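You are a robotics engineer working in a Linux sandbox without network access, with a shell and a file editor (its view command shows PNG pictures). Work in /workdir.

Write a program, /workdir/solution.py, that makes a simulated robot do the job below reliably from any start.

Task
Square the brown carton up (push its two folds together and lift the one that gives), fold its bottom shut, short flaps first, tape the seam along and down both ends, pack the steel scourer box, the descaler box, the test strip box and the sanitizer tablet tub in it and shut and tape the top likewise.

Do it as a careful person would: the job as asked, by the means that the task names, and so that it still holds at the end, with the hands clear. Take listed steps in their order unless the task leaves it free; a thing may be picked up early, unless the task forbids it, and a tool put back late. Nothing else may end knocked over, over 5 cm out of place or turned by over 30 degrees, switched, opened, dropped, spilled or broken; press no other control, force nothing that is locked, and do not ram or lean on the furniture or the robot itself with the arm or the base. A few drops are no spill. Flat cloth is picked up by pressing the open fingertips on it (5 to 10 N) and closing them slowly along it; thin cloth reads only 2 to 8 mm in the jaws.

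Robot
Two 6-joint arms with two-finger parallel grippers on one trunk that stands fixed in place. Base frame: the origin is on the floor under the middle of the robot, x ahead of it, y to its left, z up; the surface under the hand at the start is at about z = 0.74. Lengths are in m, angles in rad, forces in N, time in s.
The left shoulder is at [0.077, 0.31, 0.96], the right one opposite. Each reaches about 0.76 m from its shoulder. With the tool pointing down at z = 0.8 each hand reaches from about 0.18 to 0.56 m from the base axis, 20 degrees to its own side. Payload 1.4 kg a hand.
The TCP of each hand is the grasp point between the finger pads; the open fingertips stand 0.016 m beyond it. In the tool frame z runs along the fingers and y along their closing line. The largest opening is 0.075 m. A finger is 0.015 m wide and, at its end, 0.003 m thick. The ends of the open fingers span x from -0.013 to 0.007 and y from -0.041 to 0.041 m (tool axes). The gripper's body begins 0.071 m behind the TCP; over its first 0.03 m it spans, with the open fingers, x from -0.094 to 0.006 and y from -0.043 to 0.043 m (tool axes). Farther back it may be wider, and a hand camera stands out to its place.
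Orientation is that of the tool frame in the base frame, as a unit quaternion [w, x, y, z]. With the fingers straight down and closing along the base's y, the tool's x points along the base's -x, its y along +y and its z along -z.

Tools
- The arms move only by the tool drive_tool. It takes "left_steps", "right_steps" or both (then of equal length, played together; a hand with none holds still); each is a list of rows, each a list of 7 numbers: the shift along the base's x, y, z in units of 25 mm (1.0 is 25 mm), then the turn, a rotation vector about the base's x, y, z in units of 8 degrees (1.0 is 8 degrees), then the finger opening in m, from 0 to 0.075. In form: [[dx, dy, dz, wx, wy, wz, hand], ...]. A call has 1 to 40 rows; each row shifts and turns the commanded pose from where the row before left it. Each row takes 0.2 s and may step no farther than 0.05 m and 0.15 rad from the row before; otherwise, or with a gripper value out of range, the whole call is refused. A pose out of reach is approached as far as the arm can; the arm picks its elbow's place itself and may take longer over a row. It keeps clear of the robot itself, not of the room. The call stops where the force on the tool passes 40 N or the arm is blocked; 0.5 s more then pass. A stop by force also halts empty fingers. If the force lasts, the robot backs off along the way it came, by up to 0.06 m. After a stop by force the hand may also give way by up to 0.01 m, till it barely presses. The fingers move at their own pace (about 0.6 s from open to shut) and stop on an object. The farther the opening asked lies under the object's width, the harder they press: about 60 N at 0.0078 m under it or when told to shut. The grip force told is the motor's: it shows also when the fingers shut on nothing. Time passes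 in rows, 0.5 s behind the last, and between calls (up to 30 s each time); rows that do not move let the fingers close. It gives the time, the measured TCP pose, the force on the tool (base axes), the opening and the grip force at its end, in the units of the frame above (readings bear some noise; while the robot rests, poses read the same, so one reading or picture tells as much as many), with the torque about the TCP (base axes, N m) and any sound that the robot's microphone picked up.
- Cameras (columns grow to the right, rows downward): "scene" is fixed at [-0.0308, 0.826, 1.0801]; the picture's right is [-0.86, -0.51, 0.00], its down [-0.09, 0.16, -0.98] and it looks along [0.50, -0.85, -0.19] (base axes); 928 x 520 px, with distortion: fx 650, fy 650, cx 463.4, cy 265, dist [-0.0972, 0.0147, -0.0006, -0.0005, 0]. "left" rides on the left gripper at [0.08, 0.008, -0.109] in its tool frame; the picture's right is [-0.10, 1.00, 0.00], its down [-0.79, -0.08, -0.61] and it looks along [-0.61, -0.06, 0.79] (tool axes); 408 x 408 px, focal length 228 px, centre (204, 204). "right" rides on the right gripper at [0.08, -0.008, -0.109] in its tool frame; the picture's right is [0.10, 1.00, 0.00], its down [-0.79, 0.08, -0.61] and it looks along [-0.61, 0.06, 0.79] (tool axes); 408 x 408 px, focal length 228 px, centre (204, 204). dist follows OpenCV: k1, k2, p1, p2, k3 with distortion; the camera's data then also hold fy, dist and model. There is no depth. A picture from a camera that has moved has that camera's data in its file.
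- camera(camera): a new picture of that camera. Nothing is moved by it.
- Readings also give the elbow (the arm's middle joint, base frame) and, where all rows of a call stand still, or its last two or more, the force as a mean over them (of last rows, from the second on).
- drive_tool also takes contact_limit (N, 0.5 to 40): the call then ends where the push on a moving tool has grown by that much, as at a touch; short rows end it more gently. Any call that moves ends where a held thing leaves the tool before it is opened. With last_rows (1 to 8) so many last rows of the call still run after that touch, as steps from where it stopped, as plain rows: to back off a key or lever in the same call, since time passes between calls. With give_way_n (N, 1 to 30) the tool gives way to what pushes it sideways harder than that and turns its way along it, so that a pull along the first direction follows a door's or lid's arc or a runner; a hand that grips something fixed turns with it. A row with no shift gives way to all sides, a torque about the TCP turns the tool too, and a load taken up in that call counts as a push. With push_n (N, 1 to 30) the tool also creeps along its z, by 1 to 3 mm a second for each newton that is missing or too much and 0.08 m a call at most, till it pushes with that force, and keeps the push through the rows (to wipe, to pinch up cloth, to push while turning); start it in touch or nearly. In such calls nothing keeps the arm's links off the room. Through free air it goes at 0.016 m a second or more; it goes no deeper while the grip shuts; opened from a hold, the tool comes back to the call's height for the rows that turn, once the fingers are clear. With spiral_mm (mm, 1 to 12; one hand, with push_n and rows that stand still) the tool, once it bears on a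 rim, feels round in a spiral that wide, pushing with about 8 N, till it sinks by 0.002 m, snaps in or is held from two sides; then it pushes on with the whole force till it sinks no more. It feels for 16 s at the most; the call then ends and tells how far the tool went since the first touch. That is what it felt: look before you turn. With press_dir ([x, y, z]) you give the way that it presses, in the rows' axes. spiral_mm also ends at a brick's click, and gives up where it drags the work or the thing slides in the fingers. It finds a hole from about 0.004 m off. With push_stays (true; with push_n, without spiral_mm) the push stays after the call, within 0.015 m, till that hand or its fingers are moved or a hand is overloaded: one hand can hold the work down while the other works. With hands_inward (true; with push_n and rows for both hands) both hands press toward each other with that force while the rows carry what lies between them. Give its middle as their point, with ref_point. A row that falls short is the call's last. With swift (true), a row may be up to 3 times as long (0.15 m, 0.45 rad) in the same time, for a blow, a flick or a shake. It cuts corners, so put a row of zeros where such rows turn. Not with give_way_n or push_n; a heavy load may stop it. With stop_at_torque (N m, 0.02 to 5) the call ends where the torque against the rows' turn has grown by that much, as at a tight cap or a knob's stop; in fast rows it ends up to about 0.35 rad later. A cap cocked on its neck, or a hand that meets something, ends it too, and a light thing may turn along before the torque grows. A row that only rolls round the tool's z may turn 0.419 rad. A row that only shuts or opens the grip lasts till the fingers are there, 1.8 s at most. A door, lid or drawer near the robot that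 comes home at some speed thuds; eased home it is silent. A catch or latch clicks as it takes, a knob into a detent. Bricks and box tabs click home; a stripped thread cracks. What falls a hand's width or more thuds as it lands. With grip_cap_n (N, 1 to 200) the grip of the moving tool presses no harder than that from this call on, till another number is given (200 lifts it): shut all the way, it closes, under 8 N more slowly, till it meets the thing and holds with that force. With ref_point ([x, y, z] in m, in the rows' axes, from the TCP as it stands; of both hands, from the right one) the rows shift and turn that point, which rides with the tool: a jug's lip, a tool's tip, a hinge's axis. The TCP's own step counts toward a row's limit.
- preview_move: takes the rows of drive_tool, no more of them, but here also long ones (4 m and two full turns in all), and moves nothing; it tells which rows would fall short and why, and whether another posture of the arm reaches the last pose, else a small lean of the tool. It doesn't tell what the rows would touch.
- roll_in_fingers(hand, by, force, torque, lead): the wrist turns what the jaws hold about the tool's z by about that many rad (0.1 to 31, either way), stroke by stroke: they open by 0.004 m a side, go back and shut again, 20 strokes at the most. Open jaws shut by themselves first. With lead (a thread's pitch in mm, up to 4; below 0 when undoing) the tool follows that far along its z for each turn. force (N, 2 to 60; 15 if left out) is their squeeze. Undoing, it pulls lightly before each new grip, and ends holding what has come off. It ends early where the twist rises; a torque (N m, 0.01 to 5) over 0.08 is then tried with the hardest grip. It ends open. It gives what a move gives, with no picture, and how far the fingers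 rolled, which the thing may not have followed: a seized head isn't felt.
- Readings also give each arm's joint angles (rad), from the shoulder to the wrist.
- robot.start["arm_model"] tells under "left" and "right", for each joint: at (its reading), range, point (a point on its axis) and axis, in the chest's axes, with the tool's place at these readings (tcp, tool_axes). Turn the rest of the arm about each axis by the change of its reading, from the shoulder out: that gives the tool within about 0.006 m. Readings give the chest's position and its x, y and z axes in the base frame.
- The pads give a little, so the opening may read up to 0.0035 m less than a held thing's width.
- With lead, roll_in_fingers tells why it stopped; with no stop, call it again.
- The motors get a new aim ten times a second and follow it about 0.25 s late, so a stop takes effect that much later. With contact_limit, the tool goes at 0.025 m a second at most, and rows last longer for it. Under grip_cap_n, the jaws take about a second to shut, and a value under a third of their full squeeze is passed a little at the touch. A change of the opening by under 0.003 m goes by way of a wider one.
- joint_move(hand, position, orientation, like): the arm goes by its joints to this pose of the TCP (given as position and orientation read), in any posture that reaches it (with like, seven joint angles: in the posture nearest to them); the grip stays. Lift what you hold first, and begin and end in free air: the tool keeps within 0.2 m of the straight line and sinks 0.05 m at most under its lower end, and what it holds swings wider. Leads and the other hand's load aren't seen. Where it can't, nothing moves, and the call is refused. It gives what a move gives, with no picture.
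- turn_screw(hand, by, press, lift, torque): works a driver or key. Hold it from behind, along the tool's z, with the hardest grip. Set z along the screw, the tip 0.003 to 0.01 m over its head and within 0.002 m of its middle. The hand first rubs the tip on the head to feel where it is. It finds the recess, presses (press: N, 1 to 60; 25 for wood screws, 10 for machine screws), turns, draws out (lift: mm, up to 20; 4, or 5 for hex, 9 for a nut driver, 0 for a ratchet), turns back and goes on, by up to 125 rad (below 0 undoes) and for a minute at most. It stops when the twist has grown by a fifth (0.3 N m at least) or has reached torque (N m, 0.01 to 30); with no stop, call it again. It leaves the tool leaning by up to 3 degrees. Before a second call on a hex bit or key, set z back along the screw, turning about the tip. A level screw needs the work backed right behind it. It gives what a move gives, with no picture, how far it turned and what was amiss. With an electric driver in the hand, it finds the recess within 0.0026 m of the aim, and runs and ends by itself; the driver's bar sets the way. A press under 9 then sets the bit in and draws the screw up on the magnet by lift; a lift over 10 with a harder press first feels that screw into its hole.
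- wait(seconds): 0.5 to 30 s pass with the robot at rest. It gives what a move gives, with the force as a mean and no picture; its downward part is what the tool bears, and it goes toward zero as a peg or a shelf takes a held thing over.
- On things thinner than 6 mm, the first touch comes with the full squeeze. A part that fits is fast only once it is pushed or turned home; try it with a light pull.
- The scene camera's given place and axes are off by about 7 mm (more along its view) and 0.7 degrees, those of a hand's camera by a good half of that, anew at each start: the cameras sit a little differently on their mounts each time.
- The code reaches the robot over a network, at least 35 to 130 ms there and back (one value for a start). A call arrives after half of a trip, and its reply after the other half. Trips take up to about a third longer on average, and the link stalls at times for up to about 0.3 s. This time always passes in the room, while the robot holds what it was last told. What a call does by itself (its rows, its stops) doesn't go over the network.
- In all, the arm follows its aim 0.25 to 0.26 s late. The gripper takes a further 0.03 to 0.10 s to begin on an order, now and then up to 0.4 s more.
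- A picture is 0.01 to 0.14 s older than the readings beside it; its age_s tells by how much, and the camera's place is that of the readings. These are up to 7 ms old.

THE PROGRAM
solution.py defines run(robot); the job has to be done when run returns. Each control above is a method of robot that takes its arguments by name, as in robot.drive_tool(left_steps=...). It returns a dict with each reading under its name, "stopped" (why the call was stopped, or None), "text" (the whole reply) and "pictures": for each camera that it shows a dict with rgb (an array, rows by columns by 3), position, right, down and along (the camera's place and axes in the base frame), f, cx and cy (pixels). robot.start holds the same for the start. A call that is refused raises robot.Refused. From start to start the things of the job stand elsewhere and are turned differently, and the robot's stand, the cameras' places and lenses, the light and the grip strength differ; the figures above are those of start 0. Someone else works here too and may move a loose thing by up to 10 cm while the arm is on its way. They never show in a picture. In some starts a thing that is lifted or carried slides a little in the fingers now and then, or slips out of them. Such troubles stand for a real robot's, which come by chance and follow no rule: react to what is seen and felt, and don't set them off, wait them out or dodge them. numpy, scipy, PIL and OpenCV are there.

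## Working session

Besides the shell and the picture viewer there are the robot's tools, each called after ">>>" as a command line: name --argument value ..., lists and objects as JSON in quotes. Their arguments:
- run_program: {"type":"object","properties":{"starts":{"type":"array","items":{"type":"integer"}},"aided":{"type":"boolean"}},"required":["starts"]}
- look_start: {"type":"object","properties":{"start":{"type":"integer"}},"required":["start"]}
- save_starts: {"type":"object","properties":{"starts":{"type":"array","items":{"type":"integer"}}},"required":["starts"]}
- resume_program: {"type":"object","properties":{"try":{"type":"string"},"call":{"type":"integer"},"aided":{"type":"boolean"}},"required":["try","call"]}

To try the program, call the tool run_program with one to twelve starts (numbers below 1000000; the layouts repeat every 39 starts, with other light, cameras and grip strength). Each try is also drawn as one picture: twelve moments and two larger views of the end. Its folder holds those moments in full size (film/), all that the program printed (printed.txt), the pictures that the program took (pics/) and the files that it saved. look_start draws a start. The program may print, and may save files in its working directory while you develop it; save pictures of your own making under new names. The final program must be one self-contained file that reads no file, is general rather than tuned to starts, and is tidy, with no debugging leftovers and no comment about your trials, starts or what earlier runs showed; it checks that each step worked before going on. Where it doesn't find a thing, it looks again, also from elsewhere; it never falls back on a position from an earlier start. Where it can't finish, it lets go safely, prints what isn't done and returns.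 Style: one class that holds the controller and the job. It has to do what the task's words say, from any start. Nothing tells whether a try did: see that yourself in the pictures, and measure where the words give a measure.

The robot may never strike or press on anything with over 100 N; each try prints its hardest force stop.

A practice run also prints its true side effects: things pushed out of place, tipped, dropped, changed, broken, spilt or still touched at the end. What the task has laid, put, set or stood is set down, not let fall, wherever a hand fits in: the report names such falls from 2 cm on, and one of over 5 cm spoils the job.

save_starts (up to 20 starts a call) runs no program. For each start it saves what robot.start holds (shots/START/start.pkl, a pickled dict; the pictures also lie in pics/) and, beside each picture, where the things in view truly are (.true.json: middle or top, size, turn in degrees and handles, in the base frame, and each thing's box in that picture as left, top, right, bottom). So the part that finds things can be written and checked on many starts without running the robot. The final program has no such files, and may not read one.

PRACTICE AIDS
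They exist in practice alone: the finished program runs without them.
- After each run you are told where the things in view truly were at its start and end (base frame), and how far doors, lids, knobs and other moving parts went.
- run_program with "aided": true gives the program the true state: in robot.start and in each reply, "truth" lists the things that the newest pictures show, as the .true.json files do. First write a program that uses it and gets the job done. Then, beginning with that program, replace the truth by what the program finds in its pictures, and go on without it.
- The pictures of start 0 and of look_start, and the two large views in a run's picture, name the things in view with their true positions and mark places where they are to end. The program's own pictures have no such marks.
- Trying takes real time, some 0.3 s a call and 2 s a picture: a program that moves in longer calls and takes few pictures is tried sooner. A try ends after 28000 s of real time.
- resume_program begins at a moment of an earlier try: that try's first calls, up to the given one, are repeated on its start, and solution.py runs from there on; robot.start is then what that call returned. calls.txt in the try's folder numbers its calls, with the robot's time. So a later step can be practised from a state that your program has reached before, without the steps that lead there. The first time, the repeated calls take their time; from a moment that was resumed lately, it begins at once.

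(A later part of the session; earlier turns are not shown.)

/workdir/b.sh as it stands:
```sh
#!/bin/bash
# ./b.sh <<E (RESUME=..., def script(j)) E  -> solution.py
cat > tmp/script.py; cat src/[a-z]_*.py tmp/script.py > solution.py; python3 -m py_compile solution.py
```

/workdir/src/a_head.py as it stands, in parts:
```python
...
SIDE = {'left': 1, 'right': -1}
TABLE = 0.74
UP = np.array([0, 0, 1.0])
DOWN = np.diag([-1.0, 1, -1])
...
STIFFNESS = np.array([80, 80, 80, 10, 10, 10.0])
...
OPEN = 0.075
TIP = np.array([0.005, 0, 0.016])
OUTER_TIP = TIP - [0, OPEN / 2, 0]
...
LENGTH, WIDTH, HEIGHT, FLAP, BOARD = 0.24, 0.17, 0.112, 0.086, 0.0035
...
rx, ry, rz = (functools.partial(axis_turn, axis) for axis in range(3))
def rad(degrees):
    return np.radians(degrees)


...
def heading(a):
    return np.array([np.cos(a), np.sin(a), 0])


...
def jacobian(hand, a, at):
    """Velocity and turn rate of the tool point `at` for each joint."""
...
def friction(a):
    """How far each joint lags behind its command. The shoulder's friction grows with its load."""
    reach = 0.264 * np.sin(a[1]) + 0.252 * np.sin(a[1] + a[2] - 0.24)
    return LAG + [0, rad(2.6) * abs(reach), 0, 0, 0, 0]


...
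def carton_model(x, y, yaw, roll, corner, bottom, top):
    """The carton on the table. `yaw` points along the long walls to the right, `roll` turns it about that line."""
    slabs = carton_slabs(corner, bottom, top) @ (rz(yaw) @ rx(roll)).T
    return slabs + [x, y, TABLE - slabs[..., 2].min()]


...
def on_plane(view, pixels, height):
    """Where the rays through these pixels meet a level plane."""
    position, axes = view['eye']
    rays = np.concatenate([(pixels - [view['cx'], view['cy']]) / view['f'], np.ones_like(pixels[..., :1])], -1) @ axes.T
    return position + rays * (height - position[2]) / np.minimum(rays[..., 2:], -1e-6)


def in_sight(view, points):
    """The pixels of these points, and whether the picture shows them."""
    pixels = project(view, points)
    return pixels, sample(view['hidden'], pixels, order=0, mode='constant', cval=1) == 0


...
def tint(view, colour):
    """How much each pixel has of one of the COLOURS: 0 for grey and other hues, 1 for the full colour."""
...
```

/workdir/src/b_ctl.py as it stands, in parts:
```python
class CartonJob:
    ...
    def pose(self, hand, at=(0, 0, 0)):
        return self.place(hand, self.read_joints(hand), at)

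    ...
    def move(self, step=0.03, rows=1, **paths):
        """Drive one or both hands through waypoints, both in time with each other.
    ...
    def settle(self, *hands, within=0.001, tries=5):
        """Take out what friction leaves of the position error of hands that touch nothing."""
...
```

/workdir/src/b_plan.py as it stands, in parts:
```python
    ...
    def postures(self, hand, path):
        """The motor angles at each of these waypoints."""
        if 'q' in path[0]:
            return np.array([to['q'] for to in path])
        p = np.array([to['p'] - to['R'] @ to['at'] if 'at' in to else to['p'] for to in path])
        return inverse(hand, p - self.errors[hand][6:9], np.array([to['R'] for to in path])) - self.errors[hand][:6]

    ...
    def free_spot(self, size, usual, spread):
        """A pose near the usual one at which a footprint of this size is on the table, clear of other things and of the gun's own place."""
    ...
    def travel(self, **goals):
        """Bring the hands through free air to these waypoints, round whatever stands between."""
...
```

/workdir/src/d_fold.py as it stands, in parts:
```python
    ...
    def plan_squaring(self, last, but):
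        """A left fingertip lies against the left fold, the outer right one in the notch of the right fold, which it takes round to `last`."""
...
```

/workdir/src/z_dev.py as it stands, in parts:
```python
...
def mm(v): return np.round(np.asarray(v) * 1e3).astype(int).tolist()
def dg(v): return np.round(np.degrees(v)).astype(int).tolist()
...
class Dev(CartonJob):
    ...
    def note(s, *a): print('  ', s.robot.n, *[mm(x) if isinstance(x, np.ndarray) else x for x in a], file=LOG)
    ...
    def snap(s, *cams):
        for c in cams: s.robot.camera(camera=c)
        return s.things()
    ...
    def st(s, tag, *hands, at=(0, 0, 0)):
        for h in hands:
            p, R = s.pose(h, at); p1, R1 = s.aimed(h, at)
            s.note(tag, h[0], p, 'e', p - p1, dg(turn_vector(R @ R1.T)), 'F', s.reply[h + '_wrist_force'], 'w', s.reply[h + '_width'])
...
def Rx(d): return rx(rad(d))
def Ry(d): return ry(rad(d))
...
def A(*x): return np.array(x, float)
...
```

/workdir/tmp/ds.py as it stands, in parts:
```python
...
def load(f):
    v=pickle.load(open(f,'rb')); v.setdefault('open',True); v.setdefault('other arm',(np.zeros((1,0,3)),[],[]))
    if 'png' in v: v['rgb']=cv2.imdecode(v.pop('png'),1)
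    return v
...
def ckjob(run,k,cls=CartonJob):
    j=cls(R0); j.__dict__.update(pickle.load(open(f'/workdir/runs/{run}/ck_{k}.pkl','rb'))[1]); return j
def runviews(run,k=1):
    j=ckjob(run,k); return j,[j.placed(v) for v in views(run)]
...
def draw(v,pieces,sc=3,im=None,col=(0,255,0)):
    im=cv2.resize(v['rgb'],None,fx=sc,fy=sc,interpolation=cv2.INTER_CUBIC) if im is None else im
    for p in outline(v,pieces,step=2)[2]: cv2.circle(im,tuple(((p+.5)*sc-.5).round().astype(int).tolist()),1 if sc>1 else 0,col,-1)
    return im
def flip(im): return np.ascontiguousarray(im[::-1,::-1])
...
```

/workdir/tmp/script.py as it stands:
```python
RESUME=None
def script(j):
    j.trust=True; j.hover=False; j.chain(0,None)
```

View /workdir/runs/058_start8/film.png

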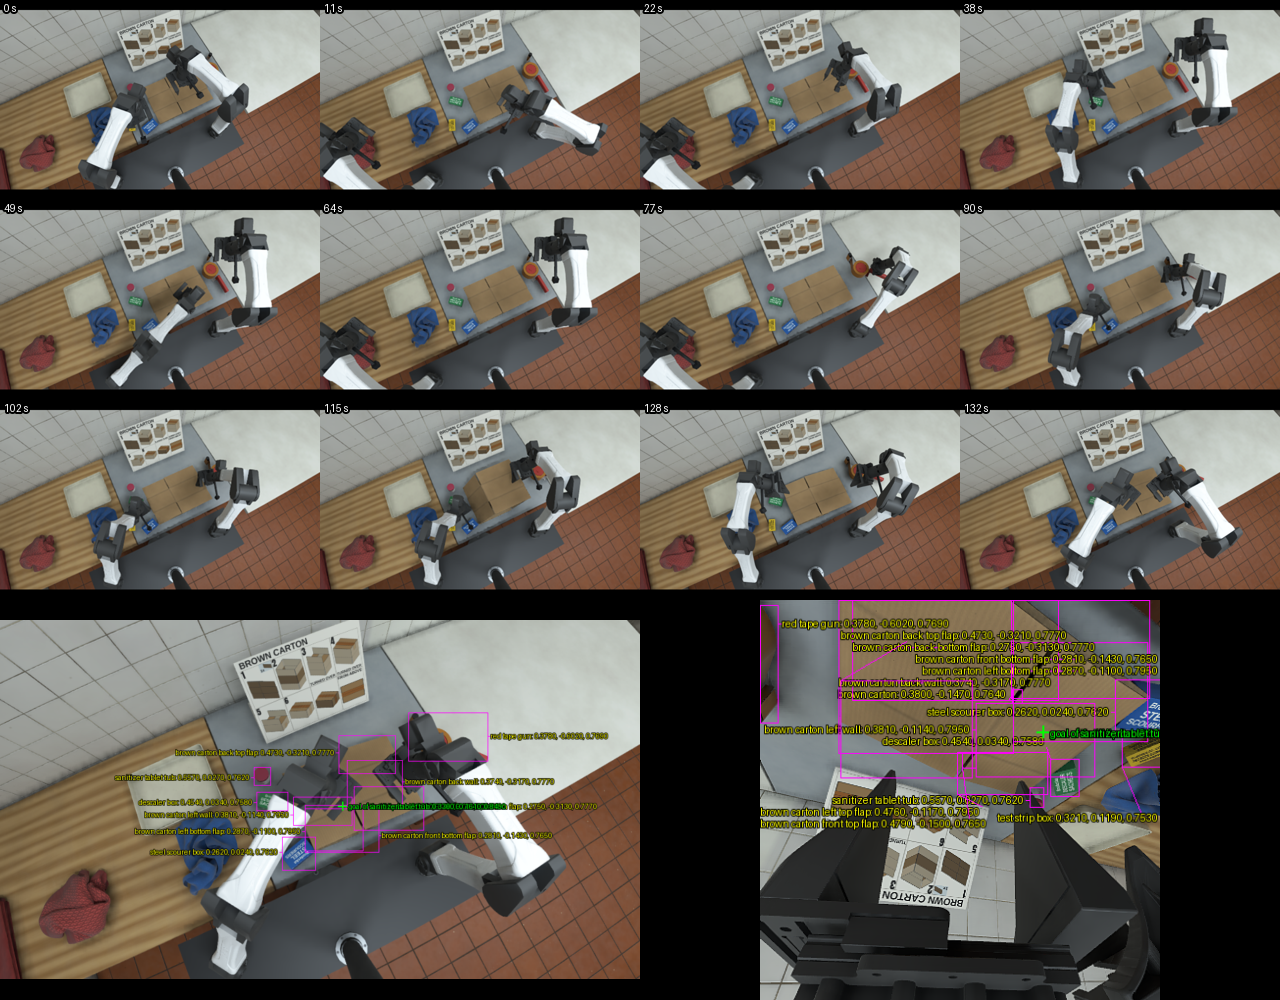

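```bash
cd /workdir && sed -n 49,53p runs/058_start8/calls.txt | cut -c1-600; ls runs/058_start8 | head -50 | tr '\n' ' '; cat tmp/hd.py; cat > tmp/t1.py <<'E'
exec(open('/workdir/tmp/ds.py').read())
for s in (8,0,29):
    j=ckjob(f'058_start{s}',2,Dev); j.robot=type('R',(),dict(n=0))()
    last=j.free_spot((0.27, 0.29), np.array([j.carton[key] for key in ('x', 'y', 'yaw')]), np.array([0.03, 0.05, 0.2]))
    P=j.plan_squaring(last,['carton']); a=j.postures('left',P['left'])
    for k in (2,8,10,11,12,13):
        J=jacobian('left',a[k],np.zeros(3)); Ji=np.linalg.inv(J).T
        print(s,k,dg(a[k]),mm(P['left'][k]['p']),np.round(P['left'][k]['F'],1),'gain',np.round(np.linalg.norm(Ji[:3],axis=0),1),'fr',np.round(np.linalg.norm(Ji[:3],axis=0)*friction(a[k])*STIFFNESS,1))
E
python3 tmp/t1.py
```

```text
49 105.4 s drive_tool
50 109.2 s drive_tool
51 112.8 s drive_tool
52 113.5 s joint_move
53 114.3 s joint_move
calls.txt ck_1.pkl ck_2.pkl film film.png log.txt pics printed.txt solution.py true_0062.pkl true_0066.pkl view_0003.pkl view_0005.pkl view_0007.pkl view_0009.pkl view_0011.pkl view_0014.pkl view_0016.pkl view_0018.pkl view_0020.pkl view_0022.pkl view_0025.pkl view_0060.pkl view_0061.pkl view_0064.pkl view_0065.pkl import os; os.environ["OPENBLAS_NUM_THREADS"]="1"
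import sys,glob
RESUME=None; OFFLINE=True
exec(compile(''.join(open(f).read() for f in sorted(glob.glob('/workdir/src/[a-z]_*.py'))),'/workdir/tmp/all.py','exec')); open('/workdir/tmp/all.py','w').write(''.join(open(f).read() for f in sorted(glob.glob('/workdir/src/[a-z]_*.py'))))
class R0: start=pickle.load(open('/workdir/shots/8/start.pkl','rb'))
L=pickle.load(open('/workdir/tmp/lay.pkl','rb'))
def parked(j):
    for h in SIDE: j.aim[h]=rad([25*SIDE[h],0,78,72,0,0])
def gripped():
    f=sys._getframe()
    while f:
        if f.f_code.co_name=='take_gun': return .022
        if 'size' in f.f_locals and f.f_code.co_name=='carry_item': return f.f_locals['size'][1]
        f=f.f_back
    return 0.
class Fake:
    Refused=RuntimeError; time=0
    def __init__(s,k=8): s.start=pickle.load(open(f'/workdir/shots/{k}/start.pkl','rb'))
    def state(s):
        o=dict(s.start,stopped=None,text='t:',t=s.time); J=s.J
        for h,sd in SIDE.items():
            a=J.aim[h]; g=-sd; o[h+'_joint angles']=[g*a[0],a[1],0,a[2],a[3],np.pi/2-g*a[4],g*a[5]]; o[h+'_width']=max(J.opening[h],gripped())
        return o
    def drive_tool(s,**k): s.time+=.6+.2*max(len(v) for n,v in k.items() if 'steps' in n); return s.state()
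    def wait(s,seconds): s.time+=seconds; return s.state()
    def joint_move(s,**k): return s.state()
    def camera(s,camera): return s.start
def dryjob(k,cls=None):
    r=Fake(k); j=r.J=(cls or Dev)(Spy(r,0)); j.dry=True; T=L[k]; parked(j); j.reply=r.state()
    for h in SIDE: j.command[h]=forward(h,j.aim[h])[:2]
    x,y=T['m'][:2]; j.note_carton(x=x,y=y,yaw=rad(T['yaw']),roll=-np.pi/2,corner=rad(2),bottom=np.zeros(4),top=np.zeros(4))
    for n in ITEMS: j.note_item(n,A(*T[n]['centre'][:2],TABLE),rad(T[n]['yaw']),ITEMS[n])
    g=T.get('red tape gun',{}); j.note_gun(A(*g['centre'][:2],rad(g['yaw'])) if 'centre' in g else A(x+.04,y-.28,0))
    t=T.get('blue tea towel',{}); j.edge=max(.162,t['centre'][0]-.192 if 'centre' in t else x-.2); j.obstacles['leaflet']=leaflet(max(x+.25,.575),y-.03,-np.pi/2)
    return j
8 2 [-40, 40, 118, -16, -9, -49] [373, -40, 738] [ 0.  -6.3 -3. ] gain [2.6 3.9 4.9 4.1 1.6 2.1] fr [0.8 5.  4.2 0.6 0.2 0.3]
8 8 [-40, 40, 118, -16, -9, -49] [373, -40, 738] [ 0.  -7.4 -3. ] gain [2.6 3.9 4.9 4.1 1.6 2.1] fr [0.8 5.  4.2 0.6 0.2 0.3]
8 10 [-40, 40, 118, -16, -9, -49] [373, -40, 738] [ 0.  -4.8 -3. ] gain [2.6 3.9 4.9 4.1 1.6 2.1] fr [0.8 5.  4.2 0.6 0.2 0.3]
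8 11 [-44, 43, 111, -14, -8, -53] [373, -83, 744] [ 0.  -4.4 -1.5] gain [2.5 3.8 5.2 4.  1.5 1.9] fr [0.8 5.2 4.5 0.6 0.2 0.2]
8 12 [-47, 47, 103, -11, -7, -55] [373, -125, 750] [ 0.  -3.9  0. ] gain [2.3 3.8 5.5 4.  1.5 1.8] fr [0.7 5.6 4.8 0.6 0.2 0.2]
8 13 [-47, 47, 103, -11, -7, -55] [373, -125, 750] [ 0. -3.  0.] gain [2.3 3.8 5.5 4.  1.5 1.8] fr [0.7 5.6 4.8 0.6 0.2 0.2]
0 2 [-24, 53, 88, 7, -21, -38] [496, 15, 738] [ 0.  -6.3 -3. ] gain [2.1 3.9 6.4 4.2 1.1 1.9] fr [0.7 6.4 5.6 0.6 0.2 0.2]
0 8 [-24, 53, 88, 7, -21, -38] [496, 15, 738] [ 0.  -7.4 -3. ] gain [2.1 3.9 6.4 4.2 1.1 1.9] fr [0.7 6.4 5.6 0.6 0.2 0.2]
0 10 [-24, 53, 88, 7, -21, -38] [496, 15, 738] [ 0.  -4.8 -3. ] gain [2.1 3.9 6.4 4.2 1.1 1.9] fr [0.7 6.4 5.6 0.6 0.2 0.2]
0 11 [-29, 54, 86, 3, -18, -43] [496, -27, 744] [ 0.  -4.4 -1.5] gain [2.1 4.  6.5 4.2 1.2 1.8] fr [0.6 6.5 5.7 0.6 0.2 0.2]
0 12 [-33, 56, 84, 0, -16, -48] [496, -70, 750] [ 0.  -3.9  0. ] gain [2.  4.  6.8 4.3 1.3 1.6] fr [0.6 6.8 5.9 0.6 0.2 0.2]
0 13 [-33, 56, 84, 0, -16, -48] [496, -70, 750] [ 0. -3.  0.] gain [2.  4.  6.8 4.3 1.3 1.6] fr [0.6 6.8 5.9 0.6 0.2 0.2]
29 2 [-24, 77, 42, 25, -23, -19] [597, -32, 738] [-3.5 -5.2 -3. ] gain [ 1.8  8.1 16.   8.5  1.1  1.5] fr [ 0.5 15.8 13.9  1.2  0.1  0.2]
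29 8 [-24, 77, 42, 25, -23, -19] [597, -32, 738] [-4.1 -6.2 -3. ] gain [ 1.8  8.1 16.   8.5  1.1  1.5] fr [ 0.5 15.8 13.9  1.2  0.1  0.2]
29 10 [-24, 77, 42, 25, -23, -19] [597, -32, 738] [-2.7 -4.  -3. ] gain [ 1.8  8.1 16.   8.5  1.1  1.5] fr [ 0.5 15.8 13.9  1.2  0.1  0.2]
29 11 [-26, 72, 54, 11, -29, -23] [573, -67, 744] [-2.4 -3.6 -1.5] gain [ 1.8  5.8 11.2  6.2  1.2  1.5] fr [ 0.6 11.   9.7  0.9  0.2  0.2]
29 12 [-28, 71, 61, -1, -34, -29] [550, -103, 750] [-2.2 -3.3  0. ] gain [1.8 5.1 9.6 5.5 1.4 1.5] fr [0.6 9.5 8.3 0.8 0.2 0.2]
29 13 [-28, 71, 61, -1, -34, -29] [550, -103, 750] [-1.6 -2.5  0. ] gain [1.8 5.1 9.6 5.5 1.4 1.5] fr [0.6 9.5 8.3 0.8 0.2 0.2]
```

```bash
cd /workdir
for s in 13 25 32 16 37 5; do echo "--- $s"; cut -c1-130 runs/058_start$s/log.txt | grep -v heard | sed -n '/== 2/,$p' | sed -n 3,6p; done; cut -c1-170 runs/058_start5/log.txt | grep -v heard | sed -n '/CK 3/,$p' | grep -v '^ *File\|^    [a-z]\|^Trace\|~~\|roll_over [0-9]'; cut -c1-170 runs/058_start29/log.txt | grep -v heard | sed -n '/plan fold_long/,$p' | grep -v '^ *File\|^    [a-z]\|^Trace\|~~'
./b.sh <<'E'
RESUME=('058_start0',2)
def script(j):
    c=j.carton; u,v=heading(c['yaw']),heading(c['yaw']+np.pi/2); t0=rad(2)
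    def corner(): 
        T=j.snap('scene'); return [T[n]['now'] for n in ('bc left wall','bc right wall') if n in T][:1], [round(T[n]['centre'][2]*1e3) for n in ('bc',) if n in T]
    fold=A(c['x'],c['y'],TABLE)-(LENGTH+WIDTH)/2*u
    RR=lambda tilt,over: rz(c['yaw']+np.pi/2)@Rx(over)@Ry(-tilt)@DOWN
    def C(t): return fold+(LENGTH-.004)*u+(WIDTH-.004)*(np.cos(t)*u+np.sin(t)*UP)+.004*UP
    j.travel(left=dict(p=fold-.01*u+.05*UP,R=RR(18,-33),w=0,at=TIP),right=dict(p=C(t0)+.03*u+.05*UP,R=RR(5,20),w=OPEN,at=OUTER_TIP))
    j.move(.008,right=dict(p=C(t0)+.03*u,at=OUTER_TIP)); j.move(.005,right=dict(p=C(t0)+.03*u-.016*UP,at=OUTER_TIP)); z=j.pose('right',OUTER_TIP)[0][2]; j.note('touch',A(z))
    j.move(.005,right=dict(p=C(t0)+.03*u,at=OUTER_TIP))
    for over in (-33,-18,-8):
        j.move(.01,left=[dict(p=fold-.016*u+.015*UP,R=RR(18,over),at=TIP),dict(p=fold-.012*u-.002*UP,at=TIP)]); j.move(left=dict(F=-3*UP,at=TIP))
        for h in (.0055,.0085,.0115,.0135):
            notch=np.r_[C(t0)[:2],z+h]
            j.move(.005,right=dict(p=notch+.012*u,at=OUTER_TIP)); j.settle('right',within=.0007)
            j.move(.004,right=dict(p=notch-.014*u,at=OUTER_TIP)); j.move(left=dict(F=4*u-3*UP,at=TIP),right=dict(F=-6*u,at=OUTER_TIP))
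            f=j.pose('right',OUTER_TIP)[0]-C(t0); fl=j.pose('left',TIP)[0]-fold; out=[]
            for ang,push in ((2,12),(6,13),(9,19)):
                t=rad(ang); wall,way=np.cos(t)*u+np.sin(t)*UP,np.cos(t)*UP-np.sin(t)*u; F=(.6+1.5*t)*way-push*wall
                j.move(.005,left=dict(F=-.9*(F@u)*u-3*UP,at=TIP),right=dict(p=C(t)+f,F=F,at=OUTER_TIP)); out.append((*corner(),mm(j.pose('right',OUTER_TIP)[0][2]-z)))
            j.note('over',over,'h',h,'l',A(fl@u,fl[2]),'r',A(f@u,f[2]+C(t0)[2]-z),out)
            j.move(.005,left=dict(F=-3*UP,at=TIP),right=dict(p=C(t0)+f,F=A(0,0,0),at=OUTER_TIP)); j.move(.005,right=dict(p=notch+.02*u,at=OUTER_TIP))
        j.move(left=dict(F=A(0,0,0)));  j.move(.005,left=dict(p=fold-.016*u+.015*UP,at=TIP))
    j.move(.01,left=[dict(p=fold-.04*u+.015*UP,R=RR(18,-33),at=TIP),dict(p=fold-.04*u-.002*UP,at=TIP)]); j.move(left=dict(F=-3*UP,at=TIP))
    for k in range(1,6): j.move(.004,left=dict(p=fold+(-.04+.005*k)*u-.002*UP,at=TIP)); j.st('drag','left',at=TIP)
E
```

```text
--- 13
   44 square_up 1 2 l [-2, 1, 1] r [0, -1, 1]
   54 found [-3, 4, 0] [1, 4, 1] notch [0, 0, 3]
   55 square_up 3 6 l [1, -1, 3] r [-2, 3, -6]
   56 square_up 6 9 l [0, 0, 2] r [-1, -3, -5]
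--- 25
   36 square_up 1 2 l [0, -3, 4] r [-2, 0, -1]
   46 found [0, 0, 0] [1, -1, -3] notch [0, 0, -1]
   47 square_up 3 6 l [-14, -5, 2] r [-1, 3, -5]
   48 square_up 6 9 l [-15, -1, 1] r [-1, -4, -3]
--- 32
   41 square_up 1 2 l [-3, 0, 3] r [1, -2, 0]
   51 found [-6, 4, 0] [3, 0, 1] notch [0, 0, 5]
   52 square_up 3 6 l [-28, 1, 4] r [-8, 12, -9]
   53 square_up 6 9 l [-29, 2, 4] r [2, -2, -11]
--- 16
   39 square_up 1 2 l [-3, -1, 2] r [0, 1, 2]
   49 found [-5, 3, 0] [-1, 1, -4] notch [0, 0, -1]
   50 square_up 3 6 l [-1, -6, 5] r [3, 1, -9]
   51 square_up 6 9 l [3, 0, 4] r [9, -16, -5]
--- 37
   42 square_up 1 2 l [-4, 1, 3] r [0, 2, 0]
   52 found [-5, 4, 0] [-3, 3, 1] notch [0, 0, 4]
   53 square_up 3 6 l [1, -2, 5] r [-4, 1, -8]
   54 square_up 6 9 l [0, -1, 4] r [-2, -7, -10]
--- 5
   42 square_up 1 2 l [-1, 1, 3] r [-3, 1, 0]
   48 found [0, 4, 0] [-2, 1, -1] notch [0, 0, 0]
   49 square_up 3 6 l [-3, -5, 4] r [2, 3, -7]
   50 square_up 6 9 l [0, -2, 3] r [-4, -4, -7]
CK 3 60 t=139
== 3 turning its bottom up
   70 carton False 154 0.45 0.4s at [399, -200] [-74, -180, 92] [0, 0, 0, 0] moved [0, 0] 0
   70    true: err [56, 11] [24, -5] z -3 {'left wall': 97}
   74 carton True 260 0.61 0.4s at [345, -211] [-98, -180, 94] [-6, 0, 3, 4] moved [-54, -11] -24
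   74    true: err [2, -4] [0, 0] z -3 {'left wall': 94}
CK 4 74 t=169
== 4 folding its bottom shut
   74 plan fold_short_flaps 29.1 -3.2 2.27 76.4 28.7 25.9 26.6 -35.7 2.05 77.5 -17.1 -17.8 | 0.13 1.4s 
   76 fold_short_flaps 1 8 l [0, 3, -2] r [-5, 0, -3]
   78 fold_short_flaps 8 None l [1, -4, 0] r [2, 1, -1]
   82 carton True 251 0.59 0.3s at [346, -210] [-97, -180, 91] [-7, 90, 4, 90] moved [1, 1] 1
   82    true: err [0, -4] [0, 0] z -3 {'left b': 100, 'left wall': 91, 'right b': 98}
   82 plan fold_long_flaps -0.0345 1.2 -8.31 -84.5 35 -5.13 3.46 46.1 -62.2 3.53 42.1 -39.3 37.2 | 0.17 5.3s 
   84 fold_long_flaps 1 2 l [3, 1, -6] r [-4, 0, -6]
   95 push True 9 calls l [-3, 14, -28] [-0.0, 0.0, -3.5] r [-15, -4, -16] [0.0, -0.0, -3.5]
   97 fold_long_flaps 10 None l [1, -2, 2] r [2, 1, -2]
   101 carton True 209 0.57 0.3s at [300, -212] [-78, -180, 86] [89, 90, 7, 90] moved [-46, -2] 19
   101    true: err [1, -5] [1, -1] z -4 {'front b': 42, 'left b': 99, 'left wall': 88, 'right b': 98}
CK 5 101 t=237
== 5 taping its bottom
   103 gun True take_gun [388, -577] 41 moved [-2, -2] err [-16, -8] -2 tilt 0
   111 hold_flaps 1 2 l [1, 0, 0]
   114 push True 3 calls l [-8, 21, -33] [0.0, 0.0, -7.0]
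   121 seam rips 0
   126 carton False 34 0.14 0.2s at [300, -212] [-78, -180, 86] [90, 90, 90, 90] moved [0, 0] 0
   126    true: err [4, -137] [0, -1] z -4 {'front b': 42, 'left b': 99, 'left wall': 88, 'right b': 90}
   129 carton False 19 0.11 0.2s at [300, -212] [-78, -180, 86] [90, 90, 90, 90] moved [0, 0] 0
   129    true: err [4, -137] [0, -1] z -4 {'front b': 42, 'left b': 99, 'left wall': 88, 'right b': 90}
<run_path>.Failed: the carton cannot be made out

   80 plan fold_long_flaps -0.0595 0.123 -6.36 -86.3 33.4 -5.75 24.2 44 -60.8 3.76 42.9 -37.3 35 | 0.21 6.9s 
   82 fold_long_flaps 1 2 l [3, 0, -6] r [-5, -3, -5]
   94 push True 10 calls l [-1, 2, -3] [-0.0, 0.0, -5.3] r [-4, -1, -3] [0.1, -0.0, -5.6]
   96 fold_long_flaps 10 None l [1, -2, 3] r [2, -2, -1]
   100 carton False 180 0.47 0.2s at [343, -210] [-100, -180, 94] [50, 90, 50, 90] moved [0, 0] 0
   100    true: err [-2, -3] [1, 3] z -3 {'back b': 53, 'front b': 52, 'left b': 99, 'left wall': 90, 'right b': 99}
   104 carton False 194 0.54 0.3s at [343, -210] [-100, -180, 94] [50, 90, 50, 90] moved [0, 0] 0
   104    true: err [-2, -3] [1, 3] z -3 {'back b': 53, 'front b': 52, 'left b': 99, 'left wall': 90, 'right b': 99}
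<run_path>.Failed: the carton cannot be made out
```

>>> resume_program --try "058_start0" --call 36 --aided true

```text
start 0: the program ran to its end; ended at 344 s after 214 calls; force stops 0; side effects: carton left is still touched; picture: runs/059_start0/film.png
truly, at the start (base frame, m): brown carton middle [0.491, -0.115, 0.742], turned -90.0 degrees; steel scourer box middle [0.343, 0.089, 0.762], turned -90.0 degrees; brown carton inside top [0.441, -0.114, 0.828], turned -90.0 degrees; descaler box middle [0.61, 0.111, 0.758], turned -96.0 degrees; test strip box middle [0.467, 0.094, 0.753], turned -38.0 degrees; sanitizer tablet tub middle [0.708, 0.07, 0.762], turned 6.0 degrees; brown carton front bottom flap middle [0.392, -0.114, 0.742], turned to 0.0 degrees (shut 90.0, open 0.0); brown carton left bottom flap middle [0.396, -0.079, 0.749], turned to 0.0 degrees (shut 90.0, open 0.0); brown carton back bottom flap middle [0.391, -0.284, 0.752], turned to 0.0 degrees (shut 90.0, open 0.0); brown carton left wall middle [0.491, -0.079, 0.749], turned to 2.0 degrees (shut 90.0, open 0.0); brown carton right bottom flap middle [0.395, -0.319, 0.745], turned to -0.0 degrees (shut 90.0, open 0.0); brown carton back wall middle [0.49, -0.284, 0.752], turned to 178.0 degrees (shut 90.0, open 0.0); blue tea towel middle [0.482, 0.352, 0.764], its own corners [[0.42, 0.448, 0.742], [0.438, 0.317, 0.741], [0.462, 0.25, 0.742], [0.618, 0.431, 0.742]], 27% lying open; brown carton left top flap middle [0.586, -0.08, 0.749], turned to 0.0 degrees (shut 90.0, open 0.0); brown carton front top flap middle [0.589, -0.115, 0.742], turned to 0.0 degrees (shut 90.0, open 0.0); brown carton back top flap middle [0.589, -0.285, 0.752], turned to 0.0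 degrees (shut 90.0, open 0.0)
truly, at the end (base frame, m): brown carton middle [0.525, 0.026, 0.742], turned -99.0 degrees; steel scourer box middle [0.326, 0.168, 0.762], turned -52.0 degrees; brown carton inside top [0.476, 0.034, 0.828], turned -99.0 degrees; descaler box middle [0.632, 0.19, 0.758], turned -96.0 degrees; test strip box middle [0.475, 0.189, 0.753], turned -4.0 degrees; sanitizer tablet tub middle [0.708, 0.07, 0.762], turned 6.0 degrees; brown carton left wall middle [0.53, 0.061, 0.749], turned to 2.0 degrees (shut 90.0, open 0.0); brown carton front bottom flap middle [0.427, 0.042, 0.742], turned to 0.2 degrees (shut 90.0, open 0.0); brown carton left bottom flap middle [0.436, 0.076, 0.748], turned to 0.1 degrees (shut 90.0, open 0.0); brown carton left top flap middle [0.624, 0.046, 0.749], turned to -0.1 degrees (shut 90.0, open 0.0); brown carton front top flap middle [0.622, 0.011, 0.742], turned to 0.2 degrees (shut 90.0, open 0.0); brown carton back wall middle [0.498, -0.141, 0.752], turned to 178.0 degrees (shut 90.0, open 0.0); brown carton back bottom flap middle [0.4, -0.126, 0.751], turned to 0.1 degrees (shut 90.0, open 0.0); red tape gun middle [0.394, -0.581, 0.769], turned 42.0 degrees; brown carton right wall middle [0.492, -0.176, 0.745], turned to 2.0 degrees (shut 90.0, open 0.0); brown carton right top flap middle [0.586, -0.191, 0.745], turned to -0.1 degrees (shut 90.0, open 0.0)
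truly, parts that move: brown carton front bottom flap turns from 90 (shut) to 0 (open) degrees: 0 at the start, 0 to 0.3 on the way, 0.2 at the end; brown carton left bottom flap turns from 90 (shut) to 0 (open) degrees: 0 at the start, 0 to 0.1 on the way, 0.1 at the end; brown carton back bottom flap turns from 90 (shut) to 0 (open) degrees: 0 at the start, 0 to 0.1 on the way, 0.1 at the end; brown carton left wall turns from 90 (shut) to 0 (open) degrees: 2 at the start, 2 to 5.3 on the way, 2 at the end; brown carton right bottom flap turns from 90 (shut) to 0 (open) degrees: -0 at the start, -0.1 to -0 on the way, -0 at the end; brown carton back wall turns from 90 (shut) to 0 (open) degrees: 178 at the start, 174.7 to 178 on the way, 178 at the end; brown carton left top flap turns from 90 (shut) to 0 (open) degrees: 0 at the start, -0.1 to 0.1 on the way, -0.1 at the end; brown carton front top flap turns from 90 (shut) to 0 (open) degrees: 0 at the start, 0 to 0.3 on the way, 0.2 at the end
done 250
```

```bash
cd /workdir && cut -c1-200 runs/059_*/log.txt | grep -v heard
```

```text
   39 touch [738]
   56 over -33 h 0.0055 l [-9, -1] r [-7, 2] [([2.0], [742], 4), ([2.0], [744], 9), ([2.0], [745], 14)]
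   72 over -33 h 0.0085 l [-9, 0] r [-7, 4] [([2.0], [742], 3), ([2.0], [743], 8), ([2.0], [745], 14)]
   87 over -33 h 0.0115 l [-9, 0] r [-6, 6] [([2.0], [742], 4), ([2.0], [744], 12), ([2.0], [744], 14)]
   103 over -33 h 0.0135 l [-9, 0] r [-6, 9] [([2.1], [742], 9), ([4.1], [742], 16), ([5.2], [742], 20)]
   123 over -18 h 0.0055 l [-13, 0] r [-11, 2] [([2.0], [742], 1), ([2.0], [743], 7), ([2.0], [745], 12)]
   139 over -18 h 0.0085 l [-13, 0] r [-10, 5] [([2.0], [742], 5), ([2.0], [744], 12), ([2.0], [745], 17)]
   155 over -18 h 0.0115 l [-13, 0] r [-10, 8] [([2.0], [742], 8), ([2.0], [744], 15), ([2.0], [745], 19)]
   171 over -18 h 0.0135 l [-13, 0] r [-10, 9] [([2.0], [742], 9), ([3.6], [742], 15), ([5.3], [742], 20)]
   191 over -8 h 0.0055 l [-10, 7] r [-10, 2] [([2.0], [743], 5), ([2.0], [745], 13), ([2.0], [747], 21)]
   207 over -8 h 0.0085 l [37, 12] r [-48, 9] [([2.0], [742], 14), ([2.0], [742], 27), ([2.0], [742], 32)]
   223 over -8 h 0.0115 l [37, 13] r [-44, 9] [([2.0], [742], 14), ([2.0], [742], 25), ([2.0], [742], 34)]
   239 over -8 h 0.0135 l [39, 12] r [-48, 12] [([2.0], [742], 20), ([2.0], [742], 29), ([2.0], [742], 37)]
   246 drag l [492, 43, 749] e [0, -4, 11] [-2, 0, -1] F [-4.3, 3.5, 9.0] w 0.0
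   247 drag l [495, 40, 749] e [3, -2, 11] [-2, 0, 0] F [-5.3, 4.6, 9.1] w 0.0
   248 drag l [496, 38, 749] e [4, 1, 11] [-1, 0, 0] F [-5.7, 5.2, 8.8] w 0.0
   249 drag l [498, 31, 749] e [6, -1, 11] [-1, -1, 0] F [-5.5, 5.9, 8.8] w 0.0
   250 drag l [499, 30, 749] e [7, 3, 11] [-1, 0, 1] F [-4.6, 4.8, 10.2] w 0.0
```

```bash
cd /workdir && ls runs/058_start29/film; sed -n '58,70p' runs/058_start29/calls.txt | tr '\n' ';'; cat tmp/vm.py; cat > tmp/t2.py <<'E'
exec(open('/workdir/tmp/ds.py').read())
j,V=runviews('058_start29',4)
ims=[]
for v in V:
    if v['n'] in (66,67,98,99):
        f=[f for f in sorted(glob.glob('/workdir/runs/058_start29/true_*.pkl')) if int(f[-8:-4])>v['n']][0]; T,c,_=pickle.load(open(f,'rb'))
        ims.append(draw(v,carton_model(**c),1)); t=np.clip(tint(v,'card'),0,1)*255*(1-.6*v['hidden'])+60*v['hidden']; ims.append(np.dstack([t]*3).astype(np.uint8))
ims=[flip(i) for i in ims]
cv2.imwrite('/workdir/tmp/o.png',np.vstack([np.hstack(ims[:4]),np.hstack(ims[4:])])[...,::-1])
E
python3 tmp/t2.py
```

```text
00_0s.png
01_16s.png
02_38s.png
03_58s.png
04_78s.png
05_96s.png
06_125s.png
07_141s.png
08_169s.png
09_190s.png
10_225s.png
11_236s.png
58 133.3 s camera;59 139.1 s drive_tool;60 140.7 s drive_tool;61 142.6 s drive_tool;62 147.8 s drive_tool;63 150.6 s drive_tool;64 152.1 s drive_tool;65 157.9 s drive_tool;66 158.0 s camera;67 158.0 s camera;68 158.6 s camera;69 163.0 s drive_tool;70 168.7 s drive_tool;import pickle,sys,glob,numpy as np,cv2
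from PIL import Image
# vm.py out scale cols files...
def sheet(ims,out,cols,sc=1):
    ims=[cv2.resize(i,None,fx=sc,fy=sc,interpolation=cv2.INTER_AREA if sc<1 else cv2.INTER_CUBIC) for i in ims]; ims+=[ims[0]*0]*(-len(ims)%cols)
    Image.fromarray(np.vstack([np.hstack(ims[k:k+cols]) for k in range(0,len(ims),cols)])).save(out)
if __name__=='__main__': sheet([np.ascontiguousarray(pickle.load(open(f,'rb'))['rgb'][::-1,::-1]) for f in sys.argv[4:]],sys.argv[1],int(sys.argv[3]),float(sys.argv[2]))
```

View /workdir/tmp/o.png

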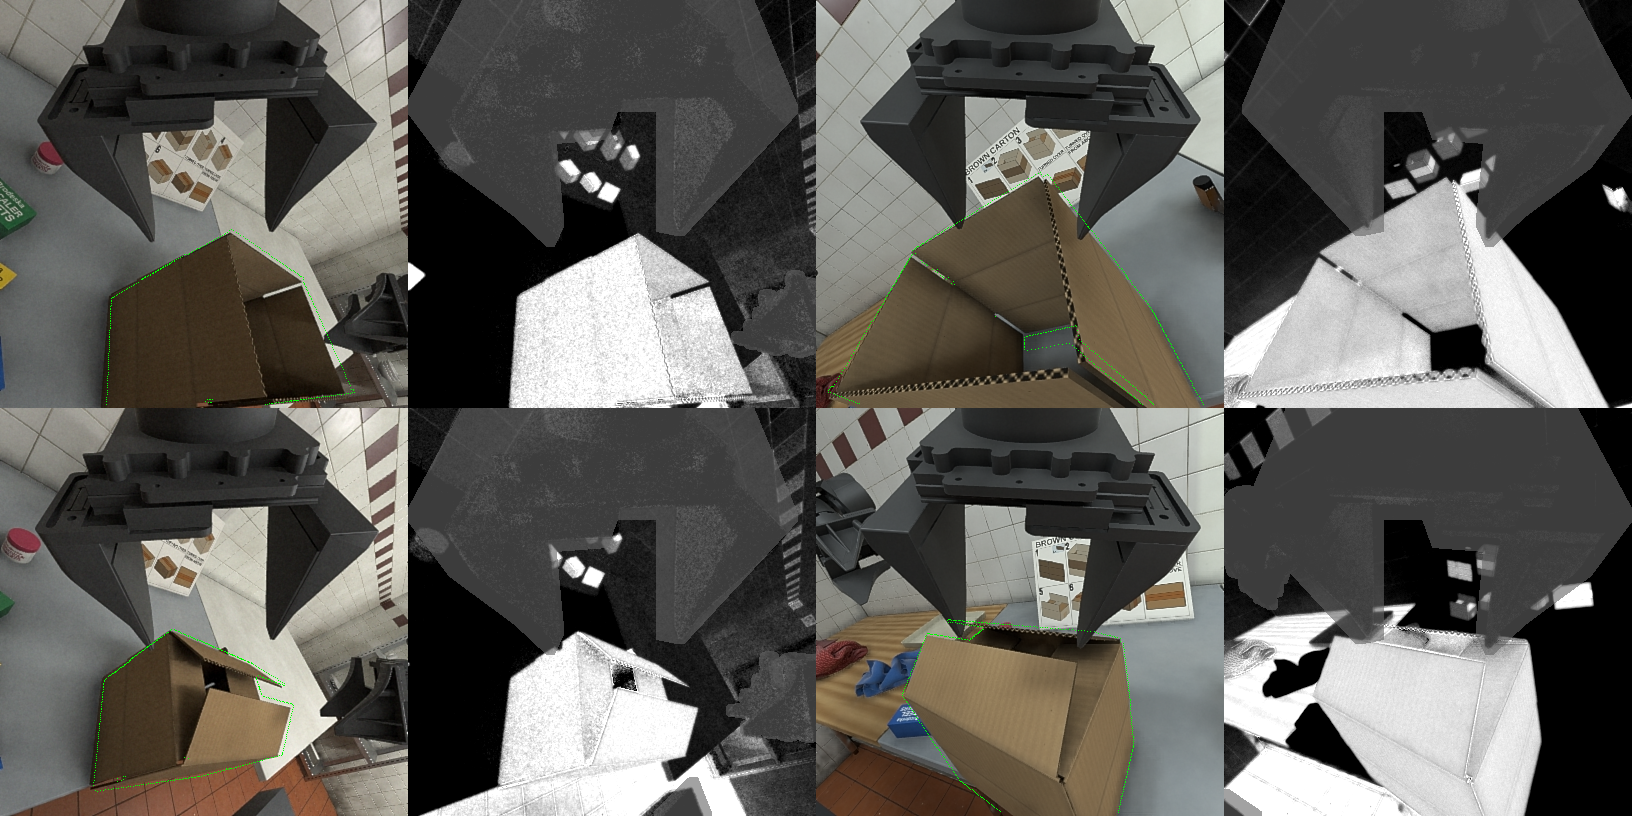

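View /workdir/runs/058_start29/film.png

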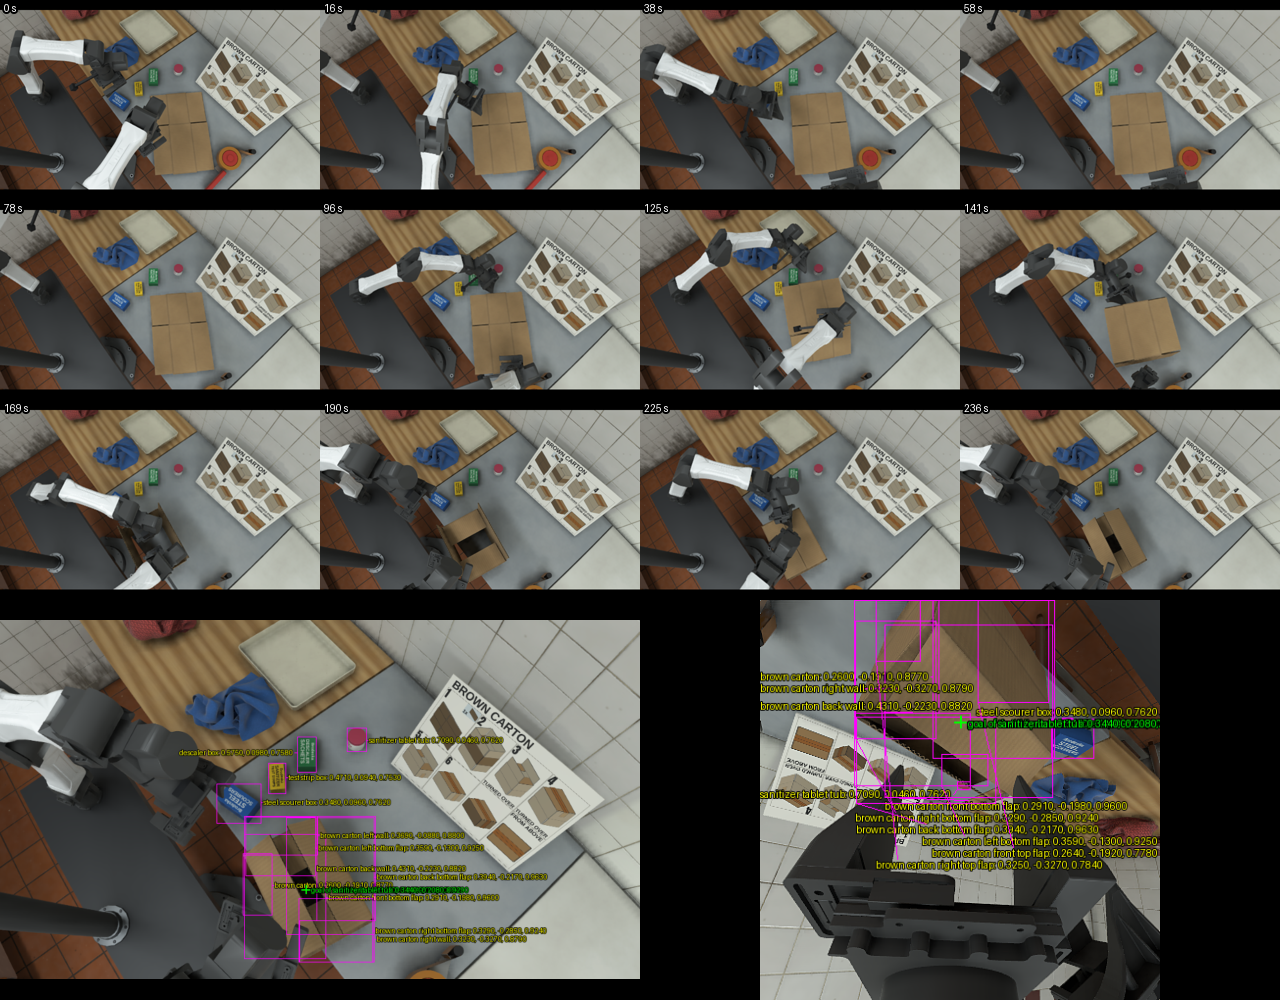

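```bash
cd /workdir && cat > tmp/t3.py <<'E'
exec(open('/workdir/tmp/ds.py').read())
for s in (0,5,8,13,16,25,29,32,37):
    j,V=runviews(f'058_start{s}',1); print(s,end=' ')
    for h in SIDE:
        C,F=[],[]
        for v in [v for v in V[:10] if v['hand']==h]:
            g=np.stack(np.meshgrid(np.linspace(-.18,.18,30),np.linspace(-.12,.12,20),[0]),-1).reshape(-1,3)@rz(j.carton['yaw']).T+[j.carton['x'],j.carton['y'],.748]
            px,sh=in_sight(v,g); C+=list(v['chroma'][tuple(px[sh].astype(int).T[::-1])])
            x,y,_=np.moveaxis(on_plane(v,np.dstack(np.indices((408,408))[::-1]),TABLE),2,0); m=(x<j.edge-.02)&(x>0)&(v['hidden']==0)&(abs(v['chroma'])>.3); F+=list(v['chroma'][m])
        q=lambda c: (np.percentile(np.degrees(np.angle(c)),[3,50,97]).round().astype(int).tolist(),np.percentile(np.abs(c),[3,50]).round(2).tolist()) if len(c)>50 else None
        print(h[0],'card',*q(C),'floor',q(F),end=' | ')
    print()
j,V=runviews('058_start29',4)
for v in V:
    if v['n'] in (98,99):
        for y,x in ((130,180),(100,280),(50,240),(150,260),(20,200),(15,100),(150,380),(120,150),(60,140)): print((x,y),round(np.degrees(np.angle(v['chroma'][y-2:y+3,x-2:x+3].mean()))),round(abs(v['chroma'][y,x]),2),end='; ')
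        print()
E
python3 tmp/t3.py
```

```text
0 l card [31, 34, 37] [0.29, 0.32] floor ([16, 18, 20], [0.39, 0.52]) | r card [33, 34, 38] [0.31, 0.35] floor ([18, 20, 22], [0.37, 0.51]) | 
5 l card [34, 37, 41] [0.3, 0.33] floor ([16, 19, 23], [0.35, 0.51]) | r card [33, 36, 39] [0.31, 0.35] floor ([17, 20, 23], [0.36, 0.54]) | 
8 l card [31, 34, 37] [0.28, 0.33] floor ([16, 18, 21], [0.37, 0.54]) | r card [33, 35, 39] [0.3, 0.34] floor ([18, 20, 21], [0.38, 0.55]) | 
13 l card [32, 34, 37] [0.29, 0.35] floor ([16, 18, 32], [0.34, 0.53]) | r card [31, 33, 35] [0.34, 0.37] floor ([15, 19, 34], [0.34, 0.49]) | 
16 l card [31, 33, 34] [0.31, 0.36] floor ([15, 18, 20], [0.41, 0.57]) | r card [31, 34, 36] [0.35, 0.39] floor ([18, 20, 23], [0.39, 0.59]) | 
25 l card [31, 34, 38] [0.3, 0.35] floor ([14, 18, 33], [0.33, 0.5]) | r card [31, 34, 37] [0.35, 0.39] floor ([17, 20, 34], [0.34, 0.6]) | 
29 l card [31, 34, 37] [0.3, 0.34] floor ([15, 18, 21], [0.41, 0.53]) | r card [32, 35, 37] [0.31, 0.35] floor ([18, 20, 22], [0.38, 0.51]) | 
32 l card [31, 34, 38] [0.28, 0.34] floor ([16, 19, 23], [0.36, 0.52]) | r card [32, 34, 37] [0.32, 0.36] floor ([16, 18, 35], [0.34, 0.45]) | 
37 l card [30, 34, 38] [0.28, 0.32] floor ([13, 18, 22], [0.36, 0.49]) | r card [31, 34, 38] [0.32, 0.36] floor ([16, 20, 25], [0.35, 0.5]) | 
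(180, 130) 28 0.12; (280, 100) 34 0.38; (240, 50) 34 0.38; (260, 150) 32 0.36; (200, 20) 19 0.53; (100, 15) 19 0.55; (380, 150) -169 0.03; (150, 120) 34 0.31; (140, 60) 34 0.36; 
(180, 130) 36 0.32; (280, 100) 36 0.32; (240, 50) 35 0.31; (260, 150) 37 0.32; (200, 20) 35 0.31; (100, 15) -162 0.07; (380, 150) 7 0.53; (150, 120) 36 0.29; (140, 60) 35 0.35; 
```

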